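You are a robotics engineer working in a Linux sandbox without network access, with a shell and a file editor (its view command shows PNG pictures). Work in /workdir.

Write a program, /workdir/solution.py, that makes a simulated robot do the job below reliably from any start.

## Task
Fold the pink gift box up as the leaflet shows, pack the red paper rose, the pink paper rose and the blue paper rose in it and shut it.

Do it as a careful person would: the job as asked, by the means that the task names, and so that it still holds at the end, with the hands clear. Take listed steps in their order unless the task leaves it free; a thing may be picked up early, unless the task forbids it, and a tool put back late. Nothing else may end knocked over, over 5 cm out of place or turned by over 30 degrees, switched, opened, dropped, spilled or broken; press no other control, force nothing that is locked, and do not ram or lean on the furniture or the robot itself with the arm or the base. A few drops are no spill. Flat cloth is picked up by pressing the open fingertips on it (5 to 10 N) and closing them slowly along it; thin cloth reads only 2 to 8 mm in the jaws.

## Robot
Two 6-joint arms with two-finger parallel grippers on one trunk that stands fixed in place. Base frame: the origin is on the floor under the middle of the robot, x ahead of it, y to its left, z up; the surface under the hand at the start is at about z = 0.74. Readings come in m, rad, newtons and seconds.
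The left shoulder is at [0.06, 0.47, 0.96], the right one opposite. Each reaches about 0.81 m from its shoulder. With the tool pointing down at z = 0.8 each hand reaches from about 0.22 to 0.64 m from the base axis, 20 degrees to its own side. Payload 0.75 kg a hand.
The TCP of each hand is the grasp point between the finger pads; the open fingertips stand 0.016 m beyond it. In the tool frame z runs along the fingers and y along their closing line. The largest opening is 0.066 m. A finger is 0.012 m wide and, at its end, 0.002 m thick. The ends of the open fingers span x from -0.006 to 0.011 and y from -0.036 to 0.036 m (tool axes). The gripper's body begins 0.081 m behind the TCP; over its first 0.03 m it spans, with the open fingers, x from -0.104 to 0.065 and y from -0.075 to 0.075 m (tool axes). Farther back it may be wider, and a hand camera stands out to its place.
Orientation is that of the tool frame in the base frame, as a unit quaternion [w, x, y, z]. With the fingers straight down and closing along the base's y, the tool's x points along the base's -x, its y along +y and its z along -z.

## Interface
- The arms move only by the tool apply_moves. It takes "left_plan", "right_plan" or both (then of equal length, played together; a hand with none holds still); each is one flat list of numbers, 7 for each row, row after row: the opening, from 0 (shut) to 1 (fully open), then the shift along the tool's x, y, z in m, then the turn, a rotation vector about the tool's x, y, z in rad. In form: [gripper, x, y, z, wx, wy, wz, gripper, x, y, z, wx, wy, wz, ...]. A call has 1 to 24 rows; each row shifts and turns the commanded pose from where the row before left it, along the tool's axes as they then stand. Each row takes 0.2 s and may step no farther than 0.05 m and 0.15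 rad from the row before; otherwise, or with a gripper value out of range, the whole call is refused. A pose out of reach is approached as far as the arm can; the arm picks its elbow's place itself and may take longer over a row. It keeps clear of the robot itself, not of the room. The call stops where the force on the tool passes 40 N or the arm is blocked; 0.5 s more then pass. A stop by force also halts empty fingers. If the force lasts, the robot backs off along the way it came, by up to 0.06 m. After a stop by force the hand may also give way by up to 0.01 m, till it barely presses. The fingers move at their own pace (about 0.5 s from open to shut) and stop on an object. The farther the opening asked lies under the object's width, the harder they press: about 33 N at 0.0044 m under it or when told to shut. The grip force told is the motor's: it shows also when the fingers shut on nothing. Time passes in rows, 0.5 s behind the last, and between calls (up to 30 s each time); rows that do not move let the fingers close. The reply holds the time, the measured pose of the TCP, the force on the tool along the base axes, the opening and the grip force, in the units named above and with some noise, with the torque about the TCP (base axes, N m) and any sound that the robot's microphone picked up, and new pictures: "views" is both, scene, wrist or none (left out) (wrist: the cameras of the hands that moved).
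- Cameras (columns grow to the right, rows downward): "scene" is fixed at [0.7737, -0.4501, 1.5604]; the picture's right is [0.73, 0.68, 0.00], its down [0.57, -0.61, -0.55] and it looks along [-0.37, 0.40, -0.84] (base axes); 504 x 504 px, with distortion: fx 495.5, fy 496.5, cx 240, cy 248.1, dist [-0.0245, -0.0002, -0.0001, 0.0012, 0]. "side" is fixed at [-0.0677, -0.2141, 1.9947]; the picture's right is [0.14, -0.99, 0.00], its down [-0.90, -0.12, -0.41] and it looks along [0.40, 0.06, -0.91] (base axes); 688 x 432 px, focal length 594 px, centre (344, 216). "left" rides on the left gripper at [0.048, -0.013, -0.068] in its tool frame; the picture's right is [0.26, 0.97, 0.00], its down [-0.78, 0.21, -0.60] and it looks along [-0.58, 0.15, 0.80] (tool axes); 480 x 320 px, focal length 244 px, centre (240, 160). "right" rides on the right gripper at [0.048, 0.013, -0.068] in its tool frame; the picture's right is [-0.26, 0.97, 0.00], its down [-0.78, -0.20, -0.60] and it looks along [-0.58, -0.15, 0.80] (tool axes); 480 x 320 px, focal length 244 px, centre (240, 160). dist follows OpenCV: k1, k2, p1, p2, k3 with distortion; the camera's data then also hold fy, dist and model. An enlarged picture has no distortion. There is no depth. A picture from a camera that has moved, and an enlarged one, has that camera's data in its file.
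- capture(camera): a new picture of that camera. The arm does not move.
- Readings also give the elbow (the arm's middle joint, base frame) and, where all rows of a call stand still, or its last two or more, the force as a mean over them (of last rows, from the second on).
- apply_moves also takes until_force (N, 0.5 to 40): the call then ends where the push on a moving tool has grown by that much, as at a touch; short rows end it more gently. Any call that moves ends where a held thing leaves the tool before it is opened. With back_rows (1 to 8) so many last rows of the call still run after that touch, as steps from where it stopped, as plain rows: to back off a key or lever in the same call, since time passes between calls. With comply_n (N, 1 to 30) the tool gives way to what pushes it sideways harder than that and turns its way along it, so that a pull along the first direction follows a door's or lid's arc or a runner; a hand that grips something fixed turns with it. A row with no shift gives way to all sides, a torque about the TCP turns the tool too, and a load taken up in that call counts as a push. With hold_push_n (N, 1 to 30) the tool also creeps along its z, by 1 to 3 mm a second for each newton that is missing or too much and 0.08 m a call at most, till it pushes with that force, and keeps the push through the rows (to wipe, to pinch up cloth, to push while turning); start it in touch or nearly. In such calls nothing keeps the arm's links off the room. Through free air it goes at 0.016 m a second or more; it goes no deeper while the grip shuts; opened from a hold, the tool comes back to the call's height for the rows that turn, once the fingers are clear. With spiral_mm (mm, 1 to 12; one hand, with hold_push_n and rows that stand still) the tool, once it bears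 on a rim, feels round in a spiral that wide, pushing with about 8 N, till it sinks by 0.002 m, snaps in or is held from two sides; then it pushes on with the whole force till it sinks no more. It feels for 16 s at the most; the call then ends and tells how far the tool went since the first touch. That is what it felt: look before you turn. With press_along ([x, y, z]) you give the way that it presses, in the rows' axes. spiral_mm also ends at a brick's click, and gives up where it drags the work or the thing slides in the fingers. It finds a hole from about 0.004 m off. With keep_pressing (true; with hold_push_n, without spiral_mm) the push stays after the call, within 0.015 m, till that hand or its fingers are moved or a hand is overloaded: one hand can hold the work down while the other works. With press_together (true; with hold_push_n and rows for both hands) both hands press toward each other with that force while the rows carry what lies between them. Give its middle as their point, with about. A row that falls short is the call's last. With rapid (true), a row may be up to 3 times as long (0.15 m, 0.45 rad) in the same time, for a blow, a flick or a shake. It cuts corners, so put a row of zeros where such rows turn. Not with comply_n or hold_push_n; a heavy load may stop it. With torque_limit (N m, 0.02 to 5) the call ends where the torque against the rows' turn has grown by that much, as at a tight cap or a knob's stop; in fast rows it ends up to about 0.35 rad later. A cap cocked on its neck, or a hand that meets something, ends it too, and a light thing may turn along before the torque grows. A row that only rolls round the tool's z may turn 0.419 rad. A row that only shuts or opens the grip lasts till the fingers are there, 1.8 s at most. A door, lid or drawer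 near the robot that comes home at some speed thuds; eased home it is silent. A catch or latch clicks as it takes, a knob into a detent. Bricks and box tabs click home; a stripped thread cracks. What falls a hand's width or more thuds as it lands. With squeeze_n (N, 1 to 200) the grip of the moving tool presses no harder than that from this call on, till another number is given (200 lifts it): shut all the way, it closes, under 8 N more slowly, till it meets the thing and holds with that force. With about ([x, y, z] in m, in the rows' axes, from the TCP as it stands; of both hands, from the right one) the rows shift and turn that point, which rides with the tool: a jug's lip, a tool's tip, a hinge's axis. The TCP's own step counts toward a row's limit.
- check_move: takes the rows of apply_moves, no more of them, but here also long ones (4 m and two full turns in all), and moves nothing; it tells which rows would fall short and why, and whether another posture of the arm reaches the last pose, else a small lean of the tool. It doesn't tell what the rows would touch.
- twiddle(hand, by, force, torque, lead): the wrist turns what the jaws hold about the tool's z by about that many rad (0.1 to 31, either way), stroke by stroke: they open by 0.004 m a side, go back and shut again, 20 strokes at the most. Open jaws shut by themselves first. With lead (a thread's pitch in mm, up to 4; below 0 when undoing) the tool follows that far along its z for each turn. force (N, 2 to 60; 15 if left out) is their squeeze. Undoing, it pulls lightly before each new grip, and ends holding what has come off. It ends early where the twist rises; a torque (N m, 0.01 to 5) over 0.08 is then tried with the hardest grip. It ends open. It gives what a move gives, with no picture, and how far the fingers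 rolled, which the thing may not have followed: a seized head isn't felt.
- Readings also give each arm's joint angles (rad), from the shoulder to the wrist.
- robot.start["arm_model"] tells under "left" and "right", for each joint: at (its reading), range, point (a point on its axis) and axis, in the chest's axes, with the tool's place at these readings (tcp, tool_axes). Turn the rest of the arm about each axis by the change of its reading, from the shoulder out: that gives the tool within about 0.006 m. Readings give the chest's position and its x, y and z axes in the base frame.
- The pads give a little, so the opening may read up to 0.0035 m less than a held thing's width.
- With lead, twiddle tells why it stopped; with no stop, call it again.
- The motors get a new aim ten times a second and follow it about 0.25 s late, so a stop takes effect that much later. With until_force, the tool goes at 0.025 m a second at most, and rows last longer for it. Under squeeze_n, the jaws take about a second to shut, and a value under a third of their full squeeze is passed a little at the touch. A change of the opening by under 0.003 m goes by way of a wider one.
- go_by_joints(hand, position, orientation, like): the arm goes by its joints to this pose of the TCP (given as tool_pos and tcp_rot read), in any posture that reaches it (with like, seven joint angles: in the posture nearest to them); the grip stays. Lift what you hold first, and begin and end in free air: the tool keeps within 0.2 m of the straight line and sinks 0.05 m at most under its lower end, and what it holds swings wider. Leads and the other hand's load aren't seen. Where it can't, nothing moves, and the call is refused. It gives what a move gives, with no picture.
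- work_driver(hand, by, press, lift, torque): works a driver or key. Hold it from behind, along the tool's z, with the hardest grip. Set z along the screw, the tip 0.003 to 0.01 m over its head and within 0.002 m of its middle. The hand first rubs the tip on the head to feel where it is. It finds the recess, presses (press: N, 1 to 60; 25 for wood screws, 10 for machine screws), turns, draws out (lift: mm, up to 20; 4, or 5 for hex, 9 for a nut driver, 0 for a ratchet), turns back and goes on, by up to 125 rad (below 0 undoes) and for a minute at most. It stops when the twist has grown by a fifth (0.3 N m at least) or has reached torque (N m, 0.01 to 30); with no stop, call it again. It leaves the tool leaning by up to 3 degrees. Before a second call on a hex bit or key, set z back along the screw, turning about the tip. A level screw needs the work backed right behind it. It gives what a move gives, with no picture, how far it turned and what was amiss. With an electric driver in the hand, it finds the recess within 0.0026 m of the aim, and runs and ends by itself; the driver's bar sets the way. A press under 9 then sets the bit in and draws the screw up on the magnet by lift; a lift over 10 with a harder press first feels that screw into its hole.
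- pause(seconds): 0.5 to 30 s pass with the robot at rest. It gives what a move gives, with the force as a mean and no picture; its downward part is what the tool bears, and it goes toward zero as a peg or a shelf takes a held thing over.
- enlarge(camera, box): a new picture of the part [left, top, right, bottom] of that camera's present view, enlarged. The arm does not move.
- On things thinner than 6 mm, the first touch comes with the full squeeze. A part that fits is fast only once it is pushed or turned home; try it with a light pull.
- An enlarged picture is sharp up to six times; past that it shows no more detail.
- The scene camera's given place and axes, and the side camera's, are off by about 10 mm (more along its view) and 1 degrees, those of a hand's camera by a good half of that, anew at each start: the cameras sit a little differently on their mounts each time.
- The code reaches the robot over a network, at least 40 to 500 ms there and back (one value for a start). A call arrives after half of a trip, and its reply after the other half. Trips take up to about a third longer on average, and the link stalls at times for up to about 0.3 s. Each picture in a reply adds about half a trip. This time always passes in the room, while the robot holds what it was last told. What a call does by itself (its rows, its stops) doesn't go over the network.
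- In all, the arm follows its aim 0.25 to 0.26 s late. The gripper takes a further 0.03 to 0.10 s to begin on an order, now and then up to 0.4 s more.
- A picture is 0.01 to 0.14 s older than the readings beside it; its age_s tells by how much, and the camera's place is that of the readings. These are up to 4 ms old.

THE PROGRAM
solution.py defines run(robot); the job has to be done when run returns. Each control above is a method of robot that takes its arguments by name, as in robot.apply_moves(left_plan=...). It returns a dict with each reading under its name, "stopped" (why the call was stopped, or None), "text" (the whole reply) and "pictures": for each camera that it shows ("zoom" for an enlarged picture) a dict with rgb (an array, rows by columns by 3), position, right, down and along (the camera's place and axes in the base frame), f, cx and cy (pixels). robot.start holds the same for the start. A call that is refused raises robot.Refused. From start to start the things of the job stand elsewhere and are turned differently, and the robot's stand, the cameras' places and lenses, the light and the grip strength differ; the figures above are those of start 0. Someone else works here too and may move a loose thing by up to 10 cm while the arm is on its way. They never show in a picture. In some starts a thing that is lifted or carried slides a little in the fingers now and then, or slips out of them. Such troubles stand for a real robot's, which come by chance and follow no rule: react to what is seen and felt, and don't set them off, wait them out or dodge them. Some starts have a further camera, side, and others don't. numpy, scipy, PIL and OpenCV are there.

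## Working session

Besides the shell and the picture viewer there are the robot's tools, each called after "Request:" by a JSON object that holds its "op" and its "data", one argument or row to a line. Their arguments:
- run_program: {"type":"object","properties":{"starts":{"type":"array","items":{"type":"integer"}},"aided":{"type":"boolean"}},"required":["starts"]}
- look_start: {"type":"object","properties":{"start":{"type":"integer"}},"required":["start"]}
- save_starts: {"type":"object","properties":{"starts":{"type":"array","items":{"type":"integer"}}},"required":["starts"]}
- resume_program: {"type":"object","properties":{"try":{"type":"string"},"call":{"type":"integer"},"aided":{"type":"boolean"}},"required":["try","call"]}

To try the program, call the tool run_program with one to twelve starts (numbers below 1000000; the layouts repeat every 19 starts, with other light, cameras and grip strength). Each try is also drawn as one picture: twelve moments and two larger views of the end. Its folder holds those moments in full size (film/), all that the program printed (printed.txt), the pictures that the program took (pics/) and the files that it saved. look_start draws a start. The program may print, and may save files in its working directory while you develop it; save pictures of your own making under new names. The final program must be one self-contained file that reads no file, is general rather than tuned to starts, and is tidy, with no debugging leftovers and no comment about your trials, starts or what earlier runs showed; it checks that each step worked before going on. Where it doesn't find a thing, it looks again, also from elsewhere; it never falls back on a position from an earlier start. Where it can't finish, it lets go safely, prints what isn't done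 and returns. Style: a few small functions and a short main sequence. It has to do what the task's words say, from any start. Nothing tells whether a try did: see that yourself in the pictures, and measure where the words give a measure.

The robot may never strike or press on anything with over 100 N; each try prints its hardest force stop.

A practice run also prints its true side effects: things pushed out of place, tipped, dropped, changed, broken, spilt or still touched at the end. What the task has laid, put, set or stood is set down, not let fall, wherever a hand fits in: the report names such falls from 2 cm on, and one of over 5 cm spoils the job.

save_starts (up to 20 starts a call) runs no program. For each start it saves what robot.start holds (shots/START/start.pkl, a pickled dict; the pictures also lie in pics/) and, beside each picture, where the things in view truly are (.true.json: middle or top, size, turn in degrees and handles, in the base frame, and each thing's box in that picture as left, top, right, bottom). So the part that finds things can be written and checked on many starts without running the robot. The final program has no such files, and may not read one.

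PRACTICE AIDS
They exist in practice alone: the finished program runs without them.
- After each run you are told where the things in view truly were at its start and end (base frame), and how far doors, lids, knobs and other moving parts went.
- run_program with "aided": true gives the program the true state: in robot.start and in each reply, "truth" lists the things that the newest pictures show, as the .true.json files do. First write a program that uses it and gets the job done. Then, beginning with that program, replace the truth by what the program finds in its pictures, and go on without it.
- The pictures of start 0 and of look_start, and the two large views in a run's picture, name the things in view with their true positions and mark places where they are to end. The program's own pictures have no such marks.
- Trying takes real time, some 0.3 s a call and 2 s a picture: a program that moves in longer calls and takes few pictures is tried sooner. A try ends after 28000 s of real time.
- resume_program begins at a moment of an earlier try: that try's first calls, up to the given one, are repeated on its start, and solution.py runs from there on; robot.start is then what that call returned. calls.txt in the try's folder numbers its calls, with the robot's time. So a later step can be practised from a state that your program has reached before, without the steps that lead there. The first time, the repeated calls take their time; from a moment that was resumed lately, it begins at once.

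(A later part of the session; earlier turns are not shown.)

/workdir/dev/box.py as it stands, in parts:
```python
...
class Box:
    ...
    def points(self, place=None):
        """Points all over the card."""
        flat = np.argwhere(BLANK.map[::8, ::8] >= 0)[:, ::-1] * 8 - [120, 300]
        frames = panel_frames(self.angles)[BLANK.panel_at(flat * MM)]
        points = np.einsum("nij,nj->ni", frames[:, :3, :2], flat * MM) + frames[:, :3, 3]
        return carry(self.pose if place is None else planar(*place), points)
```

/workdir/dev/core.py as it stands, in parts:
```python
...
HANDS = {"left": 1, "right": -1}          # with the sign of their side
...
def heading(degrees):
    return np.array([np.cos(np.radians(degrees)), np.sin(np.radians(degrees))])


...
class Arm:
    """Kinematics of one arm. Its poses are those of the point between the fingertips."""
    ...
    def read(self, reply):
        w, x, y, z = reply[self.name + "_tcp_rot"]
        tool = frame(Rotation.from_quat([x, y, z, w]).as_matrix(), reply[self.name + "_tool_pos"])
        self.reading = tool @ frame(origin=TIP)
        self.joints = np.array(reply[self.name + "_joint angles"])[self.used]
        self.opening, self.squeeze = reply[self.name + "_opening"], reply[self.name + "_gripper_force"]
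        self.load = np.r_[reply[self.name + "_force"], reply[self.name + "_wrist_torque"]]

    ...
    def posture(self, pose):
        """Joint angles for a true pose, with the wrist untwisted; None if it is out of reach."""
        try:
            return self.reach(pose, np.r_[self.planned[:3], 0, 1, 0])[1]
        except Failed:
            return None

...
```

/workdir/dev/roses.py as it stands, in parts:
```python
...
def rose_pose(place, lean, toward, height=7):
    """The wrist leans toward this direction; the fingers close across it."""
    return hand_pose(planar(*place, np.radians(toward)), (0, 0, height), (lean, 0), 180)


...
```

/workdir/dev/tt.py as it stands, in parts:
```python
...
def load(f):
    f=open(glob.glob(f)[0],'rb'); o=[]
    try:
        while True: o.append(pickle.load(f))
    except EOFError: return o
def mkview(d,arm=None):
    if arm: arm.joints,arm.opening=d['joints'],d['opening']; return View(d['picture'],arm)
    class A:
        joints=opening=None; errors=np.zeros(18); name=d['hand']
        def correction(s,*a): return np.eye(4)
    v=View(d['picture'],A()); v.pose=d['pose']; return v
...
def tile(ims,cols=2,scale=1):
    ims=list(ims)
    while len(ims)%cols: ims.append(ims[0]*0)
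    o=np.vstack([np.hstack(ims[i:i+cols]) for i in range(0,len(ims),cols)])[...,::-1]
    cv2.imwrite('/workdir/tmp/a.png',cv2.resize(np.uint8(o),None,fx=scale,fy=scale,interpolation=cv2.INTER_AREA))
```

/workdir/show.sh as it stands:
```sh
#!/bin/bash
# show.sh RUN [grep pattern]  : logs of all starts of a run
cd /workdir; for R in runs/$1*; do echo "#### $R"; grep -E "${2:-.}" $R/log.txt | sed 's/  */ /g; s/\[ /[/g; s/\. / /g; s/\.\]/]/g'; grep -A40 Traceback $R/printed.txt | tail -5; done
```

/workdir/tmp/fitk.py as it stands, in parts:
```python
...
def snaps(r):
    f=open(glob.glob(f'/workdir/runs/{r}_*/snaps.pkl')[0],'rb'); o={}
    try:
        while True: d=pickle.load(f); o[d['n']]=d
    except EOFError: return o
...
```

Request:
{"op": "run_program", "data": {
  "starts": [1,4,10,15],
  "aided": true
}}

```text
start 1: the program crashed; ended at 278 s after 182 calls; force stops 1, the hardest at 43 N; side effects: paper rose was let fall 3 cm into its place; picture: runs/063_start1/film.png
truly, at the start (base frame, m): pink gift box middle [0.354, -0.061, 0.741], turned 171.0 degrees; paper rose middle [0.533, 0.154, 0.753], turned -14.0 degrees; pink gift box inside top [0.354, -0.063, 0.743], turned 171.0 degrees; paper rose middle [0.345, 0.172, 0.754], turned 61.0 degrees; paper rose middle [0.631, 0.075, 0.754], turned 99.0 degrees; glue applicator middle [0.52, 0.275, 0.804], turned -90.0 degrees; fringed pompom middle [0.39, 0.3, 0.751], turned 90.0 degrees; pink gift box inner wall middle [0.378, 0.084, 0.741], turned to 0.0 degrees (shut 90.0, open 0.0); pink gift box wall top middle [0.374, 0.06, 0.741], turned to 0.0 degrees (shut 90.0, open 0.0); pink gift box back wall middle [0.338, -0.158, 0.741], turned to -0.0 degrees (shut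 90.0, open 0.0); pink gift box right back ear middle [0.247, -0.143, 0.741], turned to 0.0 degrees (shut 90.0, open 0.0); pink gift box front wall middle [0.37, 0.036, 0.741], turned to -0.0 degrees (shut 90.0, open 0.0); pink gift box right front ear middle [0.278, 0.052, 0.741], turned to -0.0 degrees (shut 90.0, open 0.0); pink gift box right side middle [0.262, -0.047, 0.741], turned to -0.0 degrees (shut 90.0, open 0.0); pink gift box left back ear middle [0.43, -0.173, 0.741], turned to 0.0 degrees (shut 90.0, open 0.0); pink gift box lid middle [0.324, -0.25, 0.741], turned to 0.0 degrees (shut 90.0, open 0.0)
truly, at the end (base frame, m): pink gift box middle [0.367, -0.061, 0.741], turned 175.0 degrees; paper rose middle [0.533, 0.154, 0.753], turned -14.0 degrees; pink gift box inside top [0.366, -0.063, 0.743], turned 175.0 degrees; paper rose middle [0.325, 0.211, 0.754], turned 16.0 degrees; paper rose middle [0.578, 0.168, 0.754], turned 56.0 degrees; pink gift box right back ear middle [0.265, -0.149, 0.742], turned to 0.2 degrees (shut 90.0, open 0.0); pink gift box back wall middle [0.357, -0.159, 0.742], turned to 0.0 degrees (shut 90.0, open 0.0); pink gift box right side middle [0.274, -0.052, 0.742], turned to 0.2 degrees (shut 90.0, open 0.0); fringed pompom middle [0.39, 0.3, 0.751], turned 90.0 degrees; pink gift box right lid wing middle [0.265, -0.246, 0.742], turned to 0.0 degrees (shut 90.0, open 0.0); pink gift box lid middle [0.348, -0.251, 0.742], turned to -0.0 degrees (shut 90.0, open 0.0); glue applicator middle [0.52, 0.275, 0.804], turned -92.0 degrees; pink gift box left back ear middle [0.45, -0.167, 0.742], turned to 0.3 degrees (shut 90.0, open 0.0); pink gift box left side middle [0.459, -0.07, 0.742], turned to 0.2 degrees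 (shut 90.0, open 0.0); pink gift box right front ear middle [0.284, 0.048, 0.742], turned to 0.1 degrees (shut 90.0, open 0.0); pink gift box front wall middle [0.376, 0.037, 0.742], turned to 0.0 degrees (shut 90.0, open 0.0)
truly, parts that move: pink gift box inner wall turns from 90 (shut) to 0 (open) degrees: 0 at the start, 0 to 0 on the way, -0 at the end; pink gift box wall top turns from 90 (shut) to 0 (open) degrees: 0 at the start, 0 to 0 on the way, -0 at the end; pink gift box back wall turns from 90 (shut) to 0 (open) degrees: -0 at the start, -0 to -0 on the way, 0 at the end; pink gift box right back ear turns from 90 (shut) to 0 (open) degrees: 0 at the start, 0 to 0.2 on the way, 0.2 at the end; pink gift box front wall turns from 90 (shut) to 0 (open) degrees: -0 at the start, -0 to -0 on the way, 0 at the end; pink gift box right front ear turns from 90 (shut) to 0 (open) degrees: -0 at the start, -0 to 0.1 on the way, 0.1 at the end; pink gift box right side turns from 90 (shut) to 0 (open) degrees: -0 at the start, -0 to 0.2 on the way, 0.2 at the end; pink gift box left back ear turns from 90 (shut) to 0 (open) degrees: 0 at the start, 0 to 0.3 on the way, 0.3 at the end
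Traceback (most recent call last):
  File "solution.py", line 1083, in run
    if settle(rig,box,SIDES_PLACE):
       ~~~~~~^^^^^^^^^^^^^^^^^^^^^
  File "solution.py", line 980, in settle
    raise Failed("the box could not be brought within reach of both hands")
<run_path>.Failed: the box could not be brought within reach of both hands

start 4: the program crashed; ended at 302 s after 194 calls; force stops 3, the hardest at 47 N; side effects: none; picture: runs/063_start4/film.png
truly, at the start (base frame, m): pink gift box middle [0.349, -0.161, 0.741], turned 141.0 degrees; paper rose middle [0.321, 0.098, 0.753], turned 72.0 degrees; pink gift box inside top [0.348, -0.162, 0.743], turned 141.0 degrees; paper rose middle [0.493, 0.058, 0.754], turned -173.0 degrees; paper rose middle [0.535, -0.016, 0.754], turned -56.0 degrees; glue applicator middle [0.42, 0.175, 0.804], turned -90.0 degrees; pink gift box right front ear middle [0.34, -0.024, 0.741], turned to -0.0 degrees (shut 90.0, open 0.0); pink gift box left side middle [0.422, -0.219, 0.741], turned to -0.0 degrees (shut 90.0, open 0.0); fringed pompom middle [0.29, 0.2, 0.751], turned 90.0 degrees; pink gift box back wall middle [0.288, -0.237, 0.741], turned to -0.0 degrees (shut 90.0, open 0.0); pink gift box front wall middle [0.411, -0.084, 0.741], turned to -0.0 degrees (shut 90.0, open 0.0); pink gift box left back ear middle [0.36, -0.295, 0.741], turned to 0.0 degrees (shut 90.0, open 0.0); pink gift box left front ear middle [0.485, -0.141, 0.741], turned to -0.0 degrees (shut 90.0, open 0.0); pink gift box right side middle [0.277, -0.102, 0.741], turned to 0.0 degrees (shut 90.0, open 0.0); pink gift box inner wall middle [0.442, -0.046, 0.741], turned to 0.0 degrees (shut 90.0, open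 0.0); pink gift box wall top middle [0.427, -0.065, 0.741], turned to 0.0 degrees (shut 90.0, open 0.0)
truly, at the end (base frame, m): pink gift box middle [0.372, -0.067, 0.741], turned 159.0 degrees; paper rose middle [0.439, 0.127, 0.753], turned 47.0 degrees; pink gift box inside top [0.371, -0.069, 0.743], turned 159.0 degrees; paper rose middle [0.488, 0.186, 0.754], turned -157.0 degrees; paper rose middle [0.496, 0.268, 0.754], turned -56.0 degrees; pink gift box back wall middle [0.336, -0.159, 0.742], turned to 0.0 degrees (shut 90.0, open 0.0); glue applicator middle [0.42, 0.174, 0.804], turned -48.0 degrees; pink gift box right back ear middle [0.25, -0.125, 0.742], turned to 0.3 degrees (shut 90.0, open 0.0); pink gift box right side middle [0.285, -0.034, 0.742], turned to 0.3 degrees (shut 90.0, open 0.0); fringed pompom middle [0.29, 0.2, 0.751], turned 90.0 degrees; dotted tin lid middle [0.375, 0.325, 0.752], turned -90.0 degrees; pink gift box lid middle [0.303, -0.246, 0.742], turned to -0.0 degrees (shut 90.0, open 0.0); pink gift box right lid wing middle [0.224, -0.218, 0.742], turned to 0.0 degrees (shut 90.0, open 0.0); pink gift box left back ear middle [0.423, -0.192, 0.742], turned to 0.2 degrees (shut 90.0, open 0.0); pink gift box left side middle [0.459, -0.101, 0.742], turned to 0.3 degrees (shut 90.0, open 0.0); pink gift box left lid wing middle [0.38, -0.278, 0.742], turned to 0.1 degrees (shut 90.0, open 0.0)
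truly, parts that move: pink gift box right front ear turns from 90 (shut) to 0 (open) degrees: -0 at the start, -0 to -0 on the way, 0 at the end; pink gift box left side turns from 90 (shut) to 0 (open) degrees: -0 at the start, -0 to 0.3 on the way, 0.3 at the end; pink gift box back wall turns from 90 (shut) to 0 (open) degrees: -0 at the start, -0 to 0.1 on the way, 0 at the end; pink gift box front wall turns from 90 (shut) to 0 (open) degrees: -0 at the start, -0 to -0 on the way, 0 at the end; pink gift box left back ear turns from 90 (shut) to 0 (open) degrees: 0 at the start, 0 to 0.2 on the way, 0.2 at the end; pink gift box left front ear turns from 90 (shut) to 0 (open) degrees: -0 at the start, -0 to -0 on the way, 0 at the end; pink gift box right side turns from 90 (shut) to 0 (open) degrees: 0 at the start, 0 to 0.3 on the way, 0.3 at the end; pink gift box inner wall turns from 90 (shut) to 0 (open) degrees: 0 at the start, 0 to 0 on the way, -0 at the end
Traceback (most recent call last):
  File "solution.py", line 1083, in run
    if settle(rig,box,SIDES_PLACE):
       ~~~~~~^^^^^^^^^^^^^^^^^^^^^
  File "solution.py", line 980, in settle
    raise Failed("the box could not be brought within reach of both hands")
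<run_path>.Failed: the box could not be brought within reach of both hands

start 10: the program crashed; ended at 38 s after 22 calls; force stops 0; side effects: none; picture: runs/063_start10/film.png
truly, at the start (base frame, m): pink gift box middle [0.441, -0.213, 0.741], turned 169.0 degrees; paper rose middle [0.362, 0.158, 0.753], turned -142.0 degrees; pink gift box inside top [0.44, -0.214, 0.743], turned 169.0 degrees; paper rose middle [0.389, -0.002, 0.754], turned 136.0 degrees; paper rose middle [0.534, 0.107, 0.754], turned -138.0 degrees; pink gift box right side middle [0.349, -0.194, 0.741], turned to 0.0 degrees (shut 90.0, open 0.0); pink gift box right front ear middle [0.369, -0.096, 0.741], turned to -0.0 degrees (shut 90.0, open 0.0); pink gift box front wall middle [0.46, -0.116, 0.741], turned to -0.0 degrees (shut 90.0, open 0.0); pink gift box right back ear middle [0.33, -0.29, 0.741], turned to 0.0 degrees (shut 90.0, open 0.0); glue applicator middle [0.47, 0.225, 0.804], turned -90.0 degrees; pink gift box wall top middle [0.465, -0.092, 0.741], turned to 0.0 degrees (shut 90.0, open 0.0); pink gift box back wall middle [0.421, -0.309, 0.741], turned to -0.0 degrees (shut 90.0, open 0.0); pink gift box inner wall middle [0.47, -0.068, 0.741], turned to 0.0 degrees (shut 90.0, open 0.0); pink gift box left side middle [0.532, -0.231, 0.741], turned to 0.0 degrees (shut 90.0, open 0.0); pink gift box left front ear middle [0.552, -0.133, 0.741], turned to -0.0 degrees (shut 90.0, open 0.0); fringed pompom middle [0.34, 0.25, 0.751], turned 90.0 degrees
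truly, at the end (base frame, m): pink gift box middle [0.441, -0.213, 0.741], turned 169.0 degrees; paper rose middle [0.362, 0.158, 0.753], turned -142.0 degrees; pink gift box inside top [0.44, -0.214, 0.743], turned 169.0 degrees; paper rose middle [0.389, -0.002, 0.754], turned 136.0 degrees; paper rose middle [0.534, 0.107, 0.754], turned -138.0 degrees; pink gift box front wall middle [0.46, -0.116, 0.741], turned to -0.0 degrees (shut 90.0, open 0.0); pink gift box wall top middle [0.465, -0.092, 0.741], turned to 0.0 degrees (shut 90.0, open 0.0); pink gift box right front ear middle [0.369, -0.096, 0.741], turned to -0.0 degrees (shut 90.0, open 0.0); pink gift box inner wall middle [0.47, -0.068, 0.741], turned to 0.0 degrees (shut 90.0, open 0.0); pink gift box right side middle [0.349, -0.194, 0.741], turned to 0.0 degrees (shut 90.0, open 0.0); pink gift box left front ear middle [0.552, -0.133, 0.741], turned to -0.0 degrees (shut 90.0, open 0.0); pink gift box left side middle [0.532, -0.231, 0.741], turned to 0.0 degrees (shut 90.0, open 0.0); pink gift box back wall middle [0.421, -0.309, 0.741], turned to -0.0 degrees (shut 90.0, open 0.0); pink gift box right back ear middle [0.33, -0.29, 0.741], turned to 0.0 degrees (shut 90.0, open 0.0); pink gift box right lid wing middle [0.321, -0.386, 0.741], turned to 0.0 degrees (shut 90.0, open 0.0); pink gift box lid middle [0.403, -0.4, 0.741], turned to 0.0 degrees (shut 90.0, open 0.0)
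truly, parts that move: pink gift box right side turns from 90 (shut) to 0 (open) degrees: 0 at the start, 0 to 0 on the way, 0 at the end; pink gift box right front ear turns from 90 (shut) to 0 (open) degrees: -0 at the start, -0 to -0 on the way, -0 at the end; pink gift box front wall turns from 90 (shut) to 0 (open) degrees: -0 at the start, -0 to -0 on the way, -0 at the end; pink gift box right back ear turns from 90 (shut) to 0 (open) degrees: 0 at the start, 0 to 0 on the way, 0 at the end; pink gift box wall top turns from 90 (shut) to 0 (open) degrees: 0 at the start, 0 to 0 on the way, 0 at the end; pink gift box back wall turns from 90 (shut) to 0 (open) degrees: -0 at the start, -0 to -0 on the way, -0 at the end; pink gift box inner wall turns from 90 (shut) to 0 (open) degrees: 0 at the start, 0 to 0 on the way, 0 at the end; pink gift box left side turns from 90 (shut) to 0 (open) degrees: 0 at the start, 0 to 0 on the way, 0 at the end
Traceback (most recent call last):
  File "solution.py", line 1079, in run
    box,views=find_blank(rig); MEM['box']=box; mark(rig,'calibrated')
              ~~~~~~~~~~^^^^^
  File "solution.py", line 771, in find_blank
    if match.misfit() < 0.15 and (views := calibrate(rig, box)):
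                                           ~~~~~~~~~^^^^^^^^^^
  File "solution.py", line 760, in calibrate
    rig.park(hand)
    ~~~~~~~~^^^^^^
  File "solution.py", line 332, in park
    self.hop(hand, frame(DOWN, (0.3, 0.36 * HANDS[hand] - 0.06, 0.98)), grip=1, squeeze_n=200)
    ~~~~~~~~^^^^^^^^^^^^^^^^^^^^^^^^^^^^^^^^^^^^^^^^^^^^^^^^^^^^^^^^^^^^^^^^^^^^^^^^^^^^^^^^^^
  File "solution.py", line 325, in hop
    self.fly(hand, start, middle, end, **options)
    ~~~~~~~~^^^^^^^^^^^^^^^^^^^^^^^^^^^^^^^^^^^^^
  File "solution.py", line 314, in fly
    if self.go(hand, *poses, **options):
       ~~~~~~~^^^^^^^^^^^^^^^^^^^^^^^^^
  File "solution.py", line 309, in go
    return self.move({hand: [(pose, grip, push) for pose in poses]}, **options)
           ~~~~~~~~~^^^^^^^^^^^^^^^^^^^^^^^^^^^^^^^^^^^^^^^^^^^^^^^^^^^^^^^^^^^
  File "solution.py", line 269, in move
    rows = self.rows(paths, step, swing)
  File "solution.py", line 258, in rows
    row = arms[hand].row(nudged(start.goal, way * share), start.grip + (grip - start.grip) * share,
  File "solution.py", line 221, in row
    reading, joints = self.reach(pose, self.planned)
                      ~~~~~~~~~~^^^^^^^^^^^^^^^^^^^^
  File "solution.py", line 209, in reach
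    raise Failed(f"the {self.name} arm does not reach {np.round(pose[:3, 3], 3)}")
<run_path>.Failed: the left arm does not reach [ 0.4 -0.1  0.9]

start 15: the program crashed; ended at 283 s after 166 calls; force stops 0; side effects: none; picture: runs/063_start15/film.png
truly, at the start (base frame, m): pink gift box middle [0.322, -0.097, 0.741], turned -179.0 degrees; paper rose middle [0.531, -0.081, 0.753], turned 178.0 degrees; pink gift box inside top [0.322, -0.098, 0.743], turned -179.0 degrees; paper rose middle [0.415, 0.125, 0.754], turned -132.0 degrees; paper rose middle [0.499, 0.091, 0.754], turned 45.0 degrees; pink gift box inner wall middle [0.319, 0.051, 0.741], turned to 0.0 degrees (shut 90.0, open 0.0); pink gift box wall top middle [0.319, 0.026, 0.741], turned to 0.0 degrees (shut 90.0, open 0.0); glue applicator middle [0.47, 0.275, 0.804], turned -90.0 degrees; pink gift box back wall middle [0.324, -0.195, 0.741], turned to -0.0 degrees (shut 90.0, open 0.0); pink gift box front wall middle [0.32, 0.002, 0.741], turned to -0.0 degrees (shut 90.0, open 0.0); pink gift box left front ear middle [0.413, 0.006, 0.741], turned to -0.0 degrees (shut 90.0, open 0.0); pink gift box right back ear middle [0.231, -0.196, 0.741], turned to 0.0 degrees (shut 90.0, open 0.0); pink gift box right side middle [0.229, -0.099, 0.741], turned to 0.0 degrees (shut 90.0, open 0.0); pink gift box left back ear middle [0.417, -0.192, 0.741], turned to 0.0 degrees (shut 90.0, open 0.0); pink gift box left side middle [0.415, -0.095, 0.741], turned to 0.0 degrees (shut 90.0, open 0.0); pink gift box right front ear middle [0.227, 0.002, 0.741], turned to -0.0 degrees (shut 90.0, open 0.0)
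truly, at the end (base frame, m): pink gift box middle [0.322, -0.097, 0.741], turned -179.0 degrees; paper rose middle [0.531, -0.081, 0.753], turned 178.0 degrees; pink gift box inside top [0.322, -0.098, 0.743], turned -179.0 degrees; paper rose middle [0.464, 0.198, 0.754], turned -130.0 degrees; paper rose middle [0.539, 0.133, 0.754], turned 44.0 degrees; pink gift box left front ear middle [0.413, 0.006, 0.741], turned to -0.0 degrees (shut 90.0, open 0.0); pink gift box left side middle [0.415, -0.095, 0.741], turned to 0.0 degrees (shut 90.0, open 0.0); pink gift box front wall middle [0.32, 0.002, 0.741], turned to -0.0 degrees (shut 90.0, open 0.0); pink gift box wall top middle [0.319, 0.026, 0.741], turned to 0.0 degrees (shut 90.0, open 0.0); pink gift box inner wall middle [0.319, 0.051, 0.741], turned to 0.0 degrees (shut 90.0, open 0.0); pink gift box left back ear middle [0.417, -0.192, 0.741], turned to 0.0 degrees (shut 90.0, open 0.0); pink gift box lid flap middle [0.328, -0.376, 0.741], turned to 0.0 degrees (shut 90.0, open 0.0); leaflet middle [0.741, -0.1, 0.873], turned -97.0 degrees; pink gift box back wall middle [0.324, -0.195, 0.741], turned to -0.0 degrees (shut 90.0, open 0.0); pink gift box right front ear middle [0.227, 0.002, 0.741], turned to -0.0 degrees (shut 90.0, open 0.0); pink gift box lid middle [0.326, -0.288, 0.741], turned to 0.0 degrees (shut 90.0, open 0.0)
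truly, parts that move: pink gift box inner wall turns from 90 (shut) to 0 (open) degrees: 0 at the start, 0 to 0 on the way, 0 at the end; pink gift box wall top turns from 90 (shut) to 0 (open) degrees: 0 at the start, 0 to 0 on the way, 0 at the end; pink gift box back wall turns from 90 (shut) to 0 (open) degrees: -0 at the start, -0 to -0 on the way, -0 at the end; pink gift box front wall turns from 90 (shut) to 0 (open) degrees: -0 at the start, -0 to -0 on the way, -0 at the end; pink gift box left front ear turns from 90 (shut) to 0 (open) degrees: -0 at the start, -0 to -0 on the way, -0 at the end; pink gift box right back ear turns from 90 (shut) to 0 (open) degrees: 0 at the start, 0 to 0 on the way, 0 at the end; pink gift box right side turns from 90 (shut) to 0 (open) degrees: 0 at the start, 0 to 0 on the way, 0 at the end; pink gift box left back ear turns from 90 (shut) to 0 (open) degrees: 0 at the start, 0 to 0 on the way, 0 at the end
Traceback (most recent call last):
  File "solution.py", line 1081, in run
    clear_roses(rig,room,box); mark(rig,'cleared')
    ~~~~~~~~~~~^^^^^^^^^^^^^^
  File "solution.py", line 949, in clear_roses
    move_rose(rig, room, box, colour, np.r_[path, work])
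    ~~~~~~~~~^^^^^^^^^^^^^^^^^^^^^^^^^^^^^^^^^^^^^^^^^^^
  File "solution.py", line 921, in move_rose
    raise Failed(f"the {colour} rose is out of reach")
<run_path>.Failed: the red rose is out of reach
```

```bash
cd /workdir; ./show.sh 063
```

```text
#### runs/063_start1
[72] calib True 11111111111111 std 0.66 max 2.5 seed err [-4.1 -11 -1 ] err [4.1 -1.5 -0 ]
== [72] 103s calibrated | [354 -61 -9]
red[537 154]e4 pink[348 170]e4 blue[633 74]e2
== [96] 137s surveyed | [354 -61 -9]
[100] sight pink[349 170]e5
[106] carry pink False [349 170] [330 210] lean 12
[110] sight pink[349 170]e5
[121] carry pink True [349 170] [330 210] lean 12
[125] sight blue[636 74]e5
 call 134 STOPPED stopped in row 1 (left hand): the force on the tool passed its limit at 43 N (the readings are from after the stop); the commanded pose is now the mea
[136] carry blue True [636 74] [585 210] lean 44
== [138] 205s cleared | [354 -61 -9]
[142] see#24 r mf0.1 at [358 -61 -9] err [3.8 0.2 -0 ] 
[150] see#25 r mf0.1 at [361 -62 -8] err [4 -0.3 -0.3] 
[158] see#26 r mf0.1 at [368 -64 -6] err [3.7 -2.1 0.4] 
[166] see#27 r mf0.1 at [370 -63 -6] err [4.7 -1.4 0.5] 
[174] see#28 r mf0.1 at [368 -64 -6] err [3.5 -1.1 0.4] 
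[182] see#29 r mf0.1 at [370 -62 -5] err [3.1 -1.1 -0.2] 
    if settle(rig,box,SIDES_PLACE):
       ~~~~~~^^^^^^^^^^^^^^^^^^^^^
  File "solution.py", line 980, in settle
    raise Failed("the box could not be brought within reach of both hands")
<run_path>.Failed: the box could not be brought within reach of both hands
#### runs/063_start10
    reading, joints = self.reach(pose, self.planned)
                      ~~~~~~~~~~^^^^^^^^^^^^^^^^^^^^
  File "solution.py", line 209, in reach
    raise Failed(f"the {self.name} arm does not reach {np.round(pose[:3, 3], 3)}")
<run_path>.Failed: the left arm does not reach [ 0.4 -0.1  0.9]
#### runs/063_start15
[68] calib True 1111111111111 std 0.72 max 2.2 seed err [-0.8 -8.9 -0.9] err [0.4 0.2 0.1]
== [68] 115s calibrated | [322 -97 1]
red[531 -83]e2 pink[416 123]e2 blue[500 91]e1
== [92] 152s surveyed | [322 -97 1]
[96] sight pink[418 124]e3
[102] carry pink False [418 124] [465 195] lean 12
[106] sight pink[422 125]e3
[112] carry pink False [422 125] [465 195] lean 12
[116] sight pink[423 126]e3
[127] carry pink True [423 126] [465 195] lean 12
[131] sight blue[502 91]e3
[137] carry blue False [502 91] [540 135] lean 12
[141] sight blue[500 91]e2
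[147] carry blue False [500 91] [540 135] lean 12
[151] sight blue[500 91]e2
[162] carry blue True [500 91] [540 135] lean 12
[166] sight red[533 -83]e3
    move_rose(rig, room, box, colour, np.r_[path, work])
    ~~~~~~~~~^^^^^^^^^^^^^^^^^^^^^^^^^^^^^^^^^^^^^^^^^^^
  File "solution.py", line 921, in move_rose
    raise Failed(f"the {colour} rose is out of reach")
<run_path>.Failed: the red rose is out of reach
#### runs/063_start4
 call 46 ["right hand out of reach, approached as far as the arm can: row 9 (row 9: the arm would meet the robot's body; short by 0.006 m and 0.087 rad)"]
 call 47 ["right hand out of reach, approached as far as the arm can: row 1 (row 1: the arm would meet the robot's body; short by 0.013 m and 0.017 rad)"]
[68] calib True 1111111111111 std 0.77 max 2.8 seed err [12 -15.2 3.3] err [4 2.1 0.2]
== [68] 95s calibrated | [349 -161 -39]
red[324 99]e3 pink[496 58]e3 blue[539 -14]e5
== [92] 127s surveyed | [349 -161 -39]
[96] sight red[325 98]e4
[102] carry red False [325 98] [465 195] lean 12
[106] sight red[327 98]e4
 call 112 STOPPED stopped in row 10 (left hand): the force on the tool passed its limit at 47 N (the readings are from after the stop); the commanded pose is now the me
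 call 113 STOPPED stopped in row 6 (left hand): the force on the tool passed its limit at 44 N (the readings are from after the stop); the commanded pose is now the mea
 call 114 STOPPED stopped in row 8 (left hand): the arm was blocked (hand on something outside); the commanded pose is now the measured one
 call 116 STOPPED stopped in row 1 (left hand): the arm was blocked (hand on something outside); the commanded pose is now the measured one
[117] carry red True [327 98] [465 195] lean 12
[121] sight pink[498 58]e5
 call 130 STOPPED stopped in row 1 (left hand): the force on the tool passed its limit at 46 N (the readings are from after the stop); the commanded pose is now the mea
[132] carry pink True [498 58] [480 195] lean 12
[136] sight blue[540 -15]e5
[147] carry blue True [540 -15] [495 270] lean 34
== [149] 221s cleared | [349 -161 -39]
[153] see#24 r mf0.1 at [355 -160 -39] err [6.2 1.3 0.1] 
[162] see#25 r mf0.1 at [376 -73 -24] err [1 1 0.6] 
[170] see#26 r mf0.3 at [376 -68 -23] err [2 2.7 -0.2] 
[178] see#27 r mf0.1 at [375 -68 -22] err [2.9 1.5 -0.1] 
[186] see#28 r mf0.1 at [375 -67 -21] err [3.2 0.1 -0.2] 
[194] see#29 r mf0.1 at [373 -65 -21] err [1.4 1.6 0.3] 
    if settle(rig,box,SIDES_PLACE):
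       ~~~~~~^^^^^^^^^^^^^^^^^^^^^
  File "solution.py", line 980, in settle
    raise Failed("the box could not be brought within reach of both hands")
<run_path>.Failed: the box could not be brought within reach of both hands
```

```bash
cd /workdir; cat > tmp/t.py <<'E'
exec(open('/workdir/dev/tt.py').read())
for s in (15,1,4):
    d=load(f'runs/063_start{s}/snaps.pkl')[0]
    for h in HANDS:
        a=Arm.__new__(Arm); vars(a).update(d['arms'][h]); az=np.degrees(np.arctan2(*(a.points[0,:2]-[.533,-.083])[::-1]))
        out=[]
        for lean in (0,12,24,34,44):
            r=.5
            while a.posture(rose_pose(a.points[0,:2]-r*heading(az),lean,az)) is not None: r+=.004
            out.append(round(r-.004,3))
        print(s,h,out,a.errors[:6]*57.3)
print(np.degrees(a.limits).T, a.points*1e3)
L=load('runs/063_start4/looks.pkl')
ims=[]
for k in (15,17,18,19):
    v=mkview(L[k]); ims+=[v.rgb, v.rgb*(0.25+0.75*v.known[...,None])]
tile(ims,4,.9)
E
python3 tmp/t.py
```

```text
15 left [0.588, 0.632, 0.672, 0.5, 0.616] [-0.3  0.1 -0.1  1.1  0.1  1. ]
15 right [0.584, 0.628, 0.668, 0.696, 0.616] [-0.3 -0.1 -0.1  0.8  0.5 -1.9]
1 left [0.588, 0.632, 0.672, 0.7, 0.72] [-0.8 -0.2  0.2  2.7 -0.5  1.6]
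1 right [0.588, 0.632, 0.672, 0.496, 0.612] [-0.4  0.1 -0.1  0.6 -0.9 -1.2]
4 left [0.584, 0.628, 0.668, 0.696, 0.716] [-0.5 -0.1  0.3  1.9 -0.9  3. ]
4 right [0.584, 0.628, 0.668, 0.696, 0.628] [-0.7 -0.  -0.1  3.2 -1.4  1.8]
[[-171.6 -100.6    5.4 -171.6 -101.6 -171.6]
 [ 171.6   66.6  174.6  171.6  122.6  171.6]] [[  60.1 -469.9  911.9]
 [  60.1 -469.9  959.9]
 [ 154.1 -384.6 1238.2]
 [ 301.9 -250.6 1224.5]
 [ 375.8 -183.5 1217.6]
 [ 374.6 -184.8 1112.9]]
```

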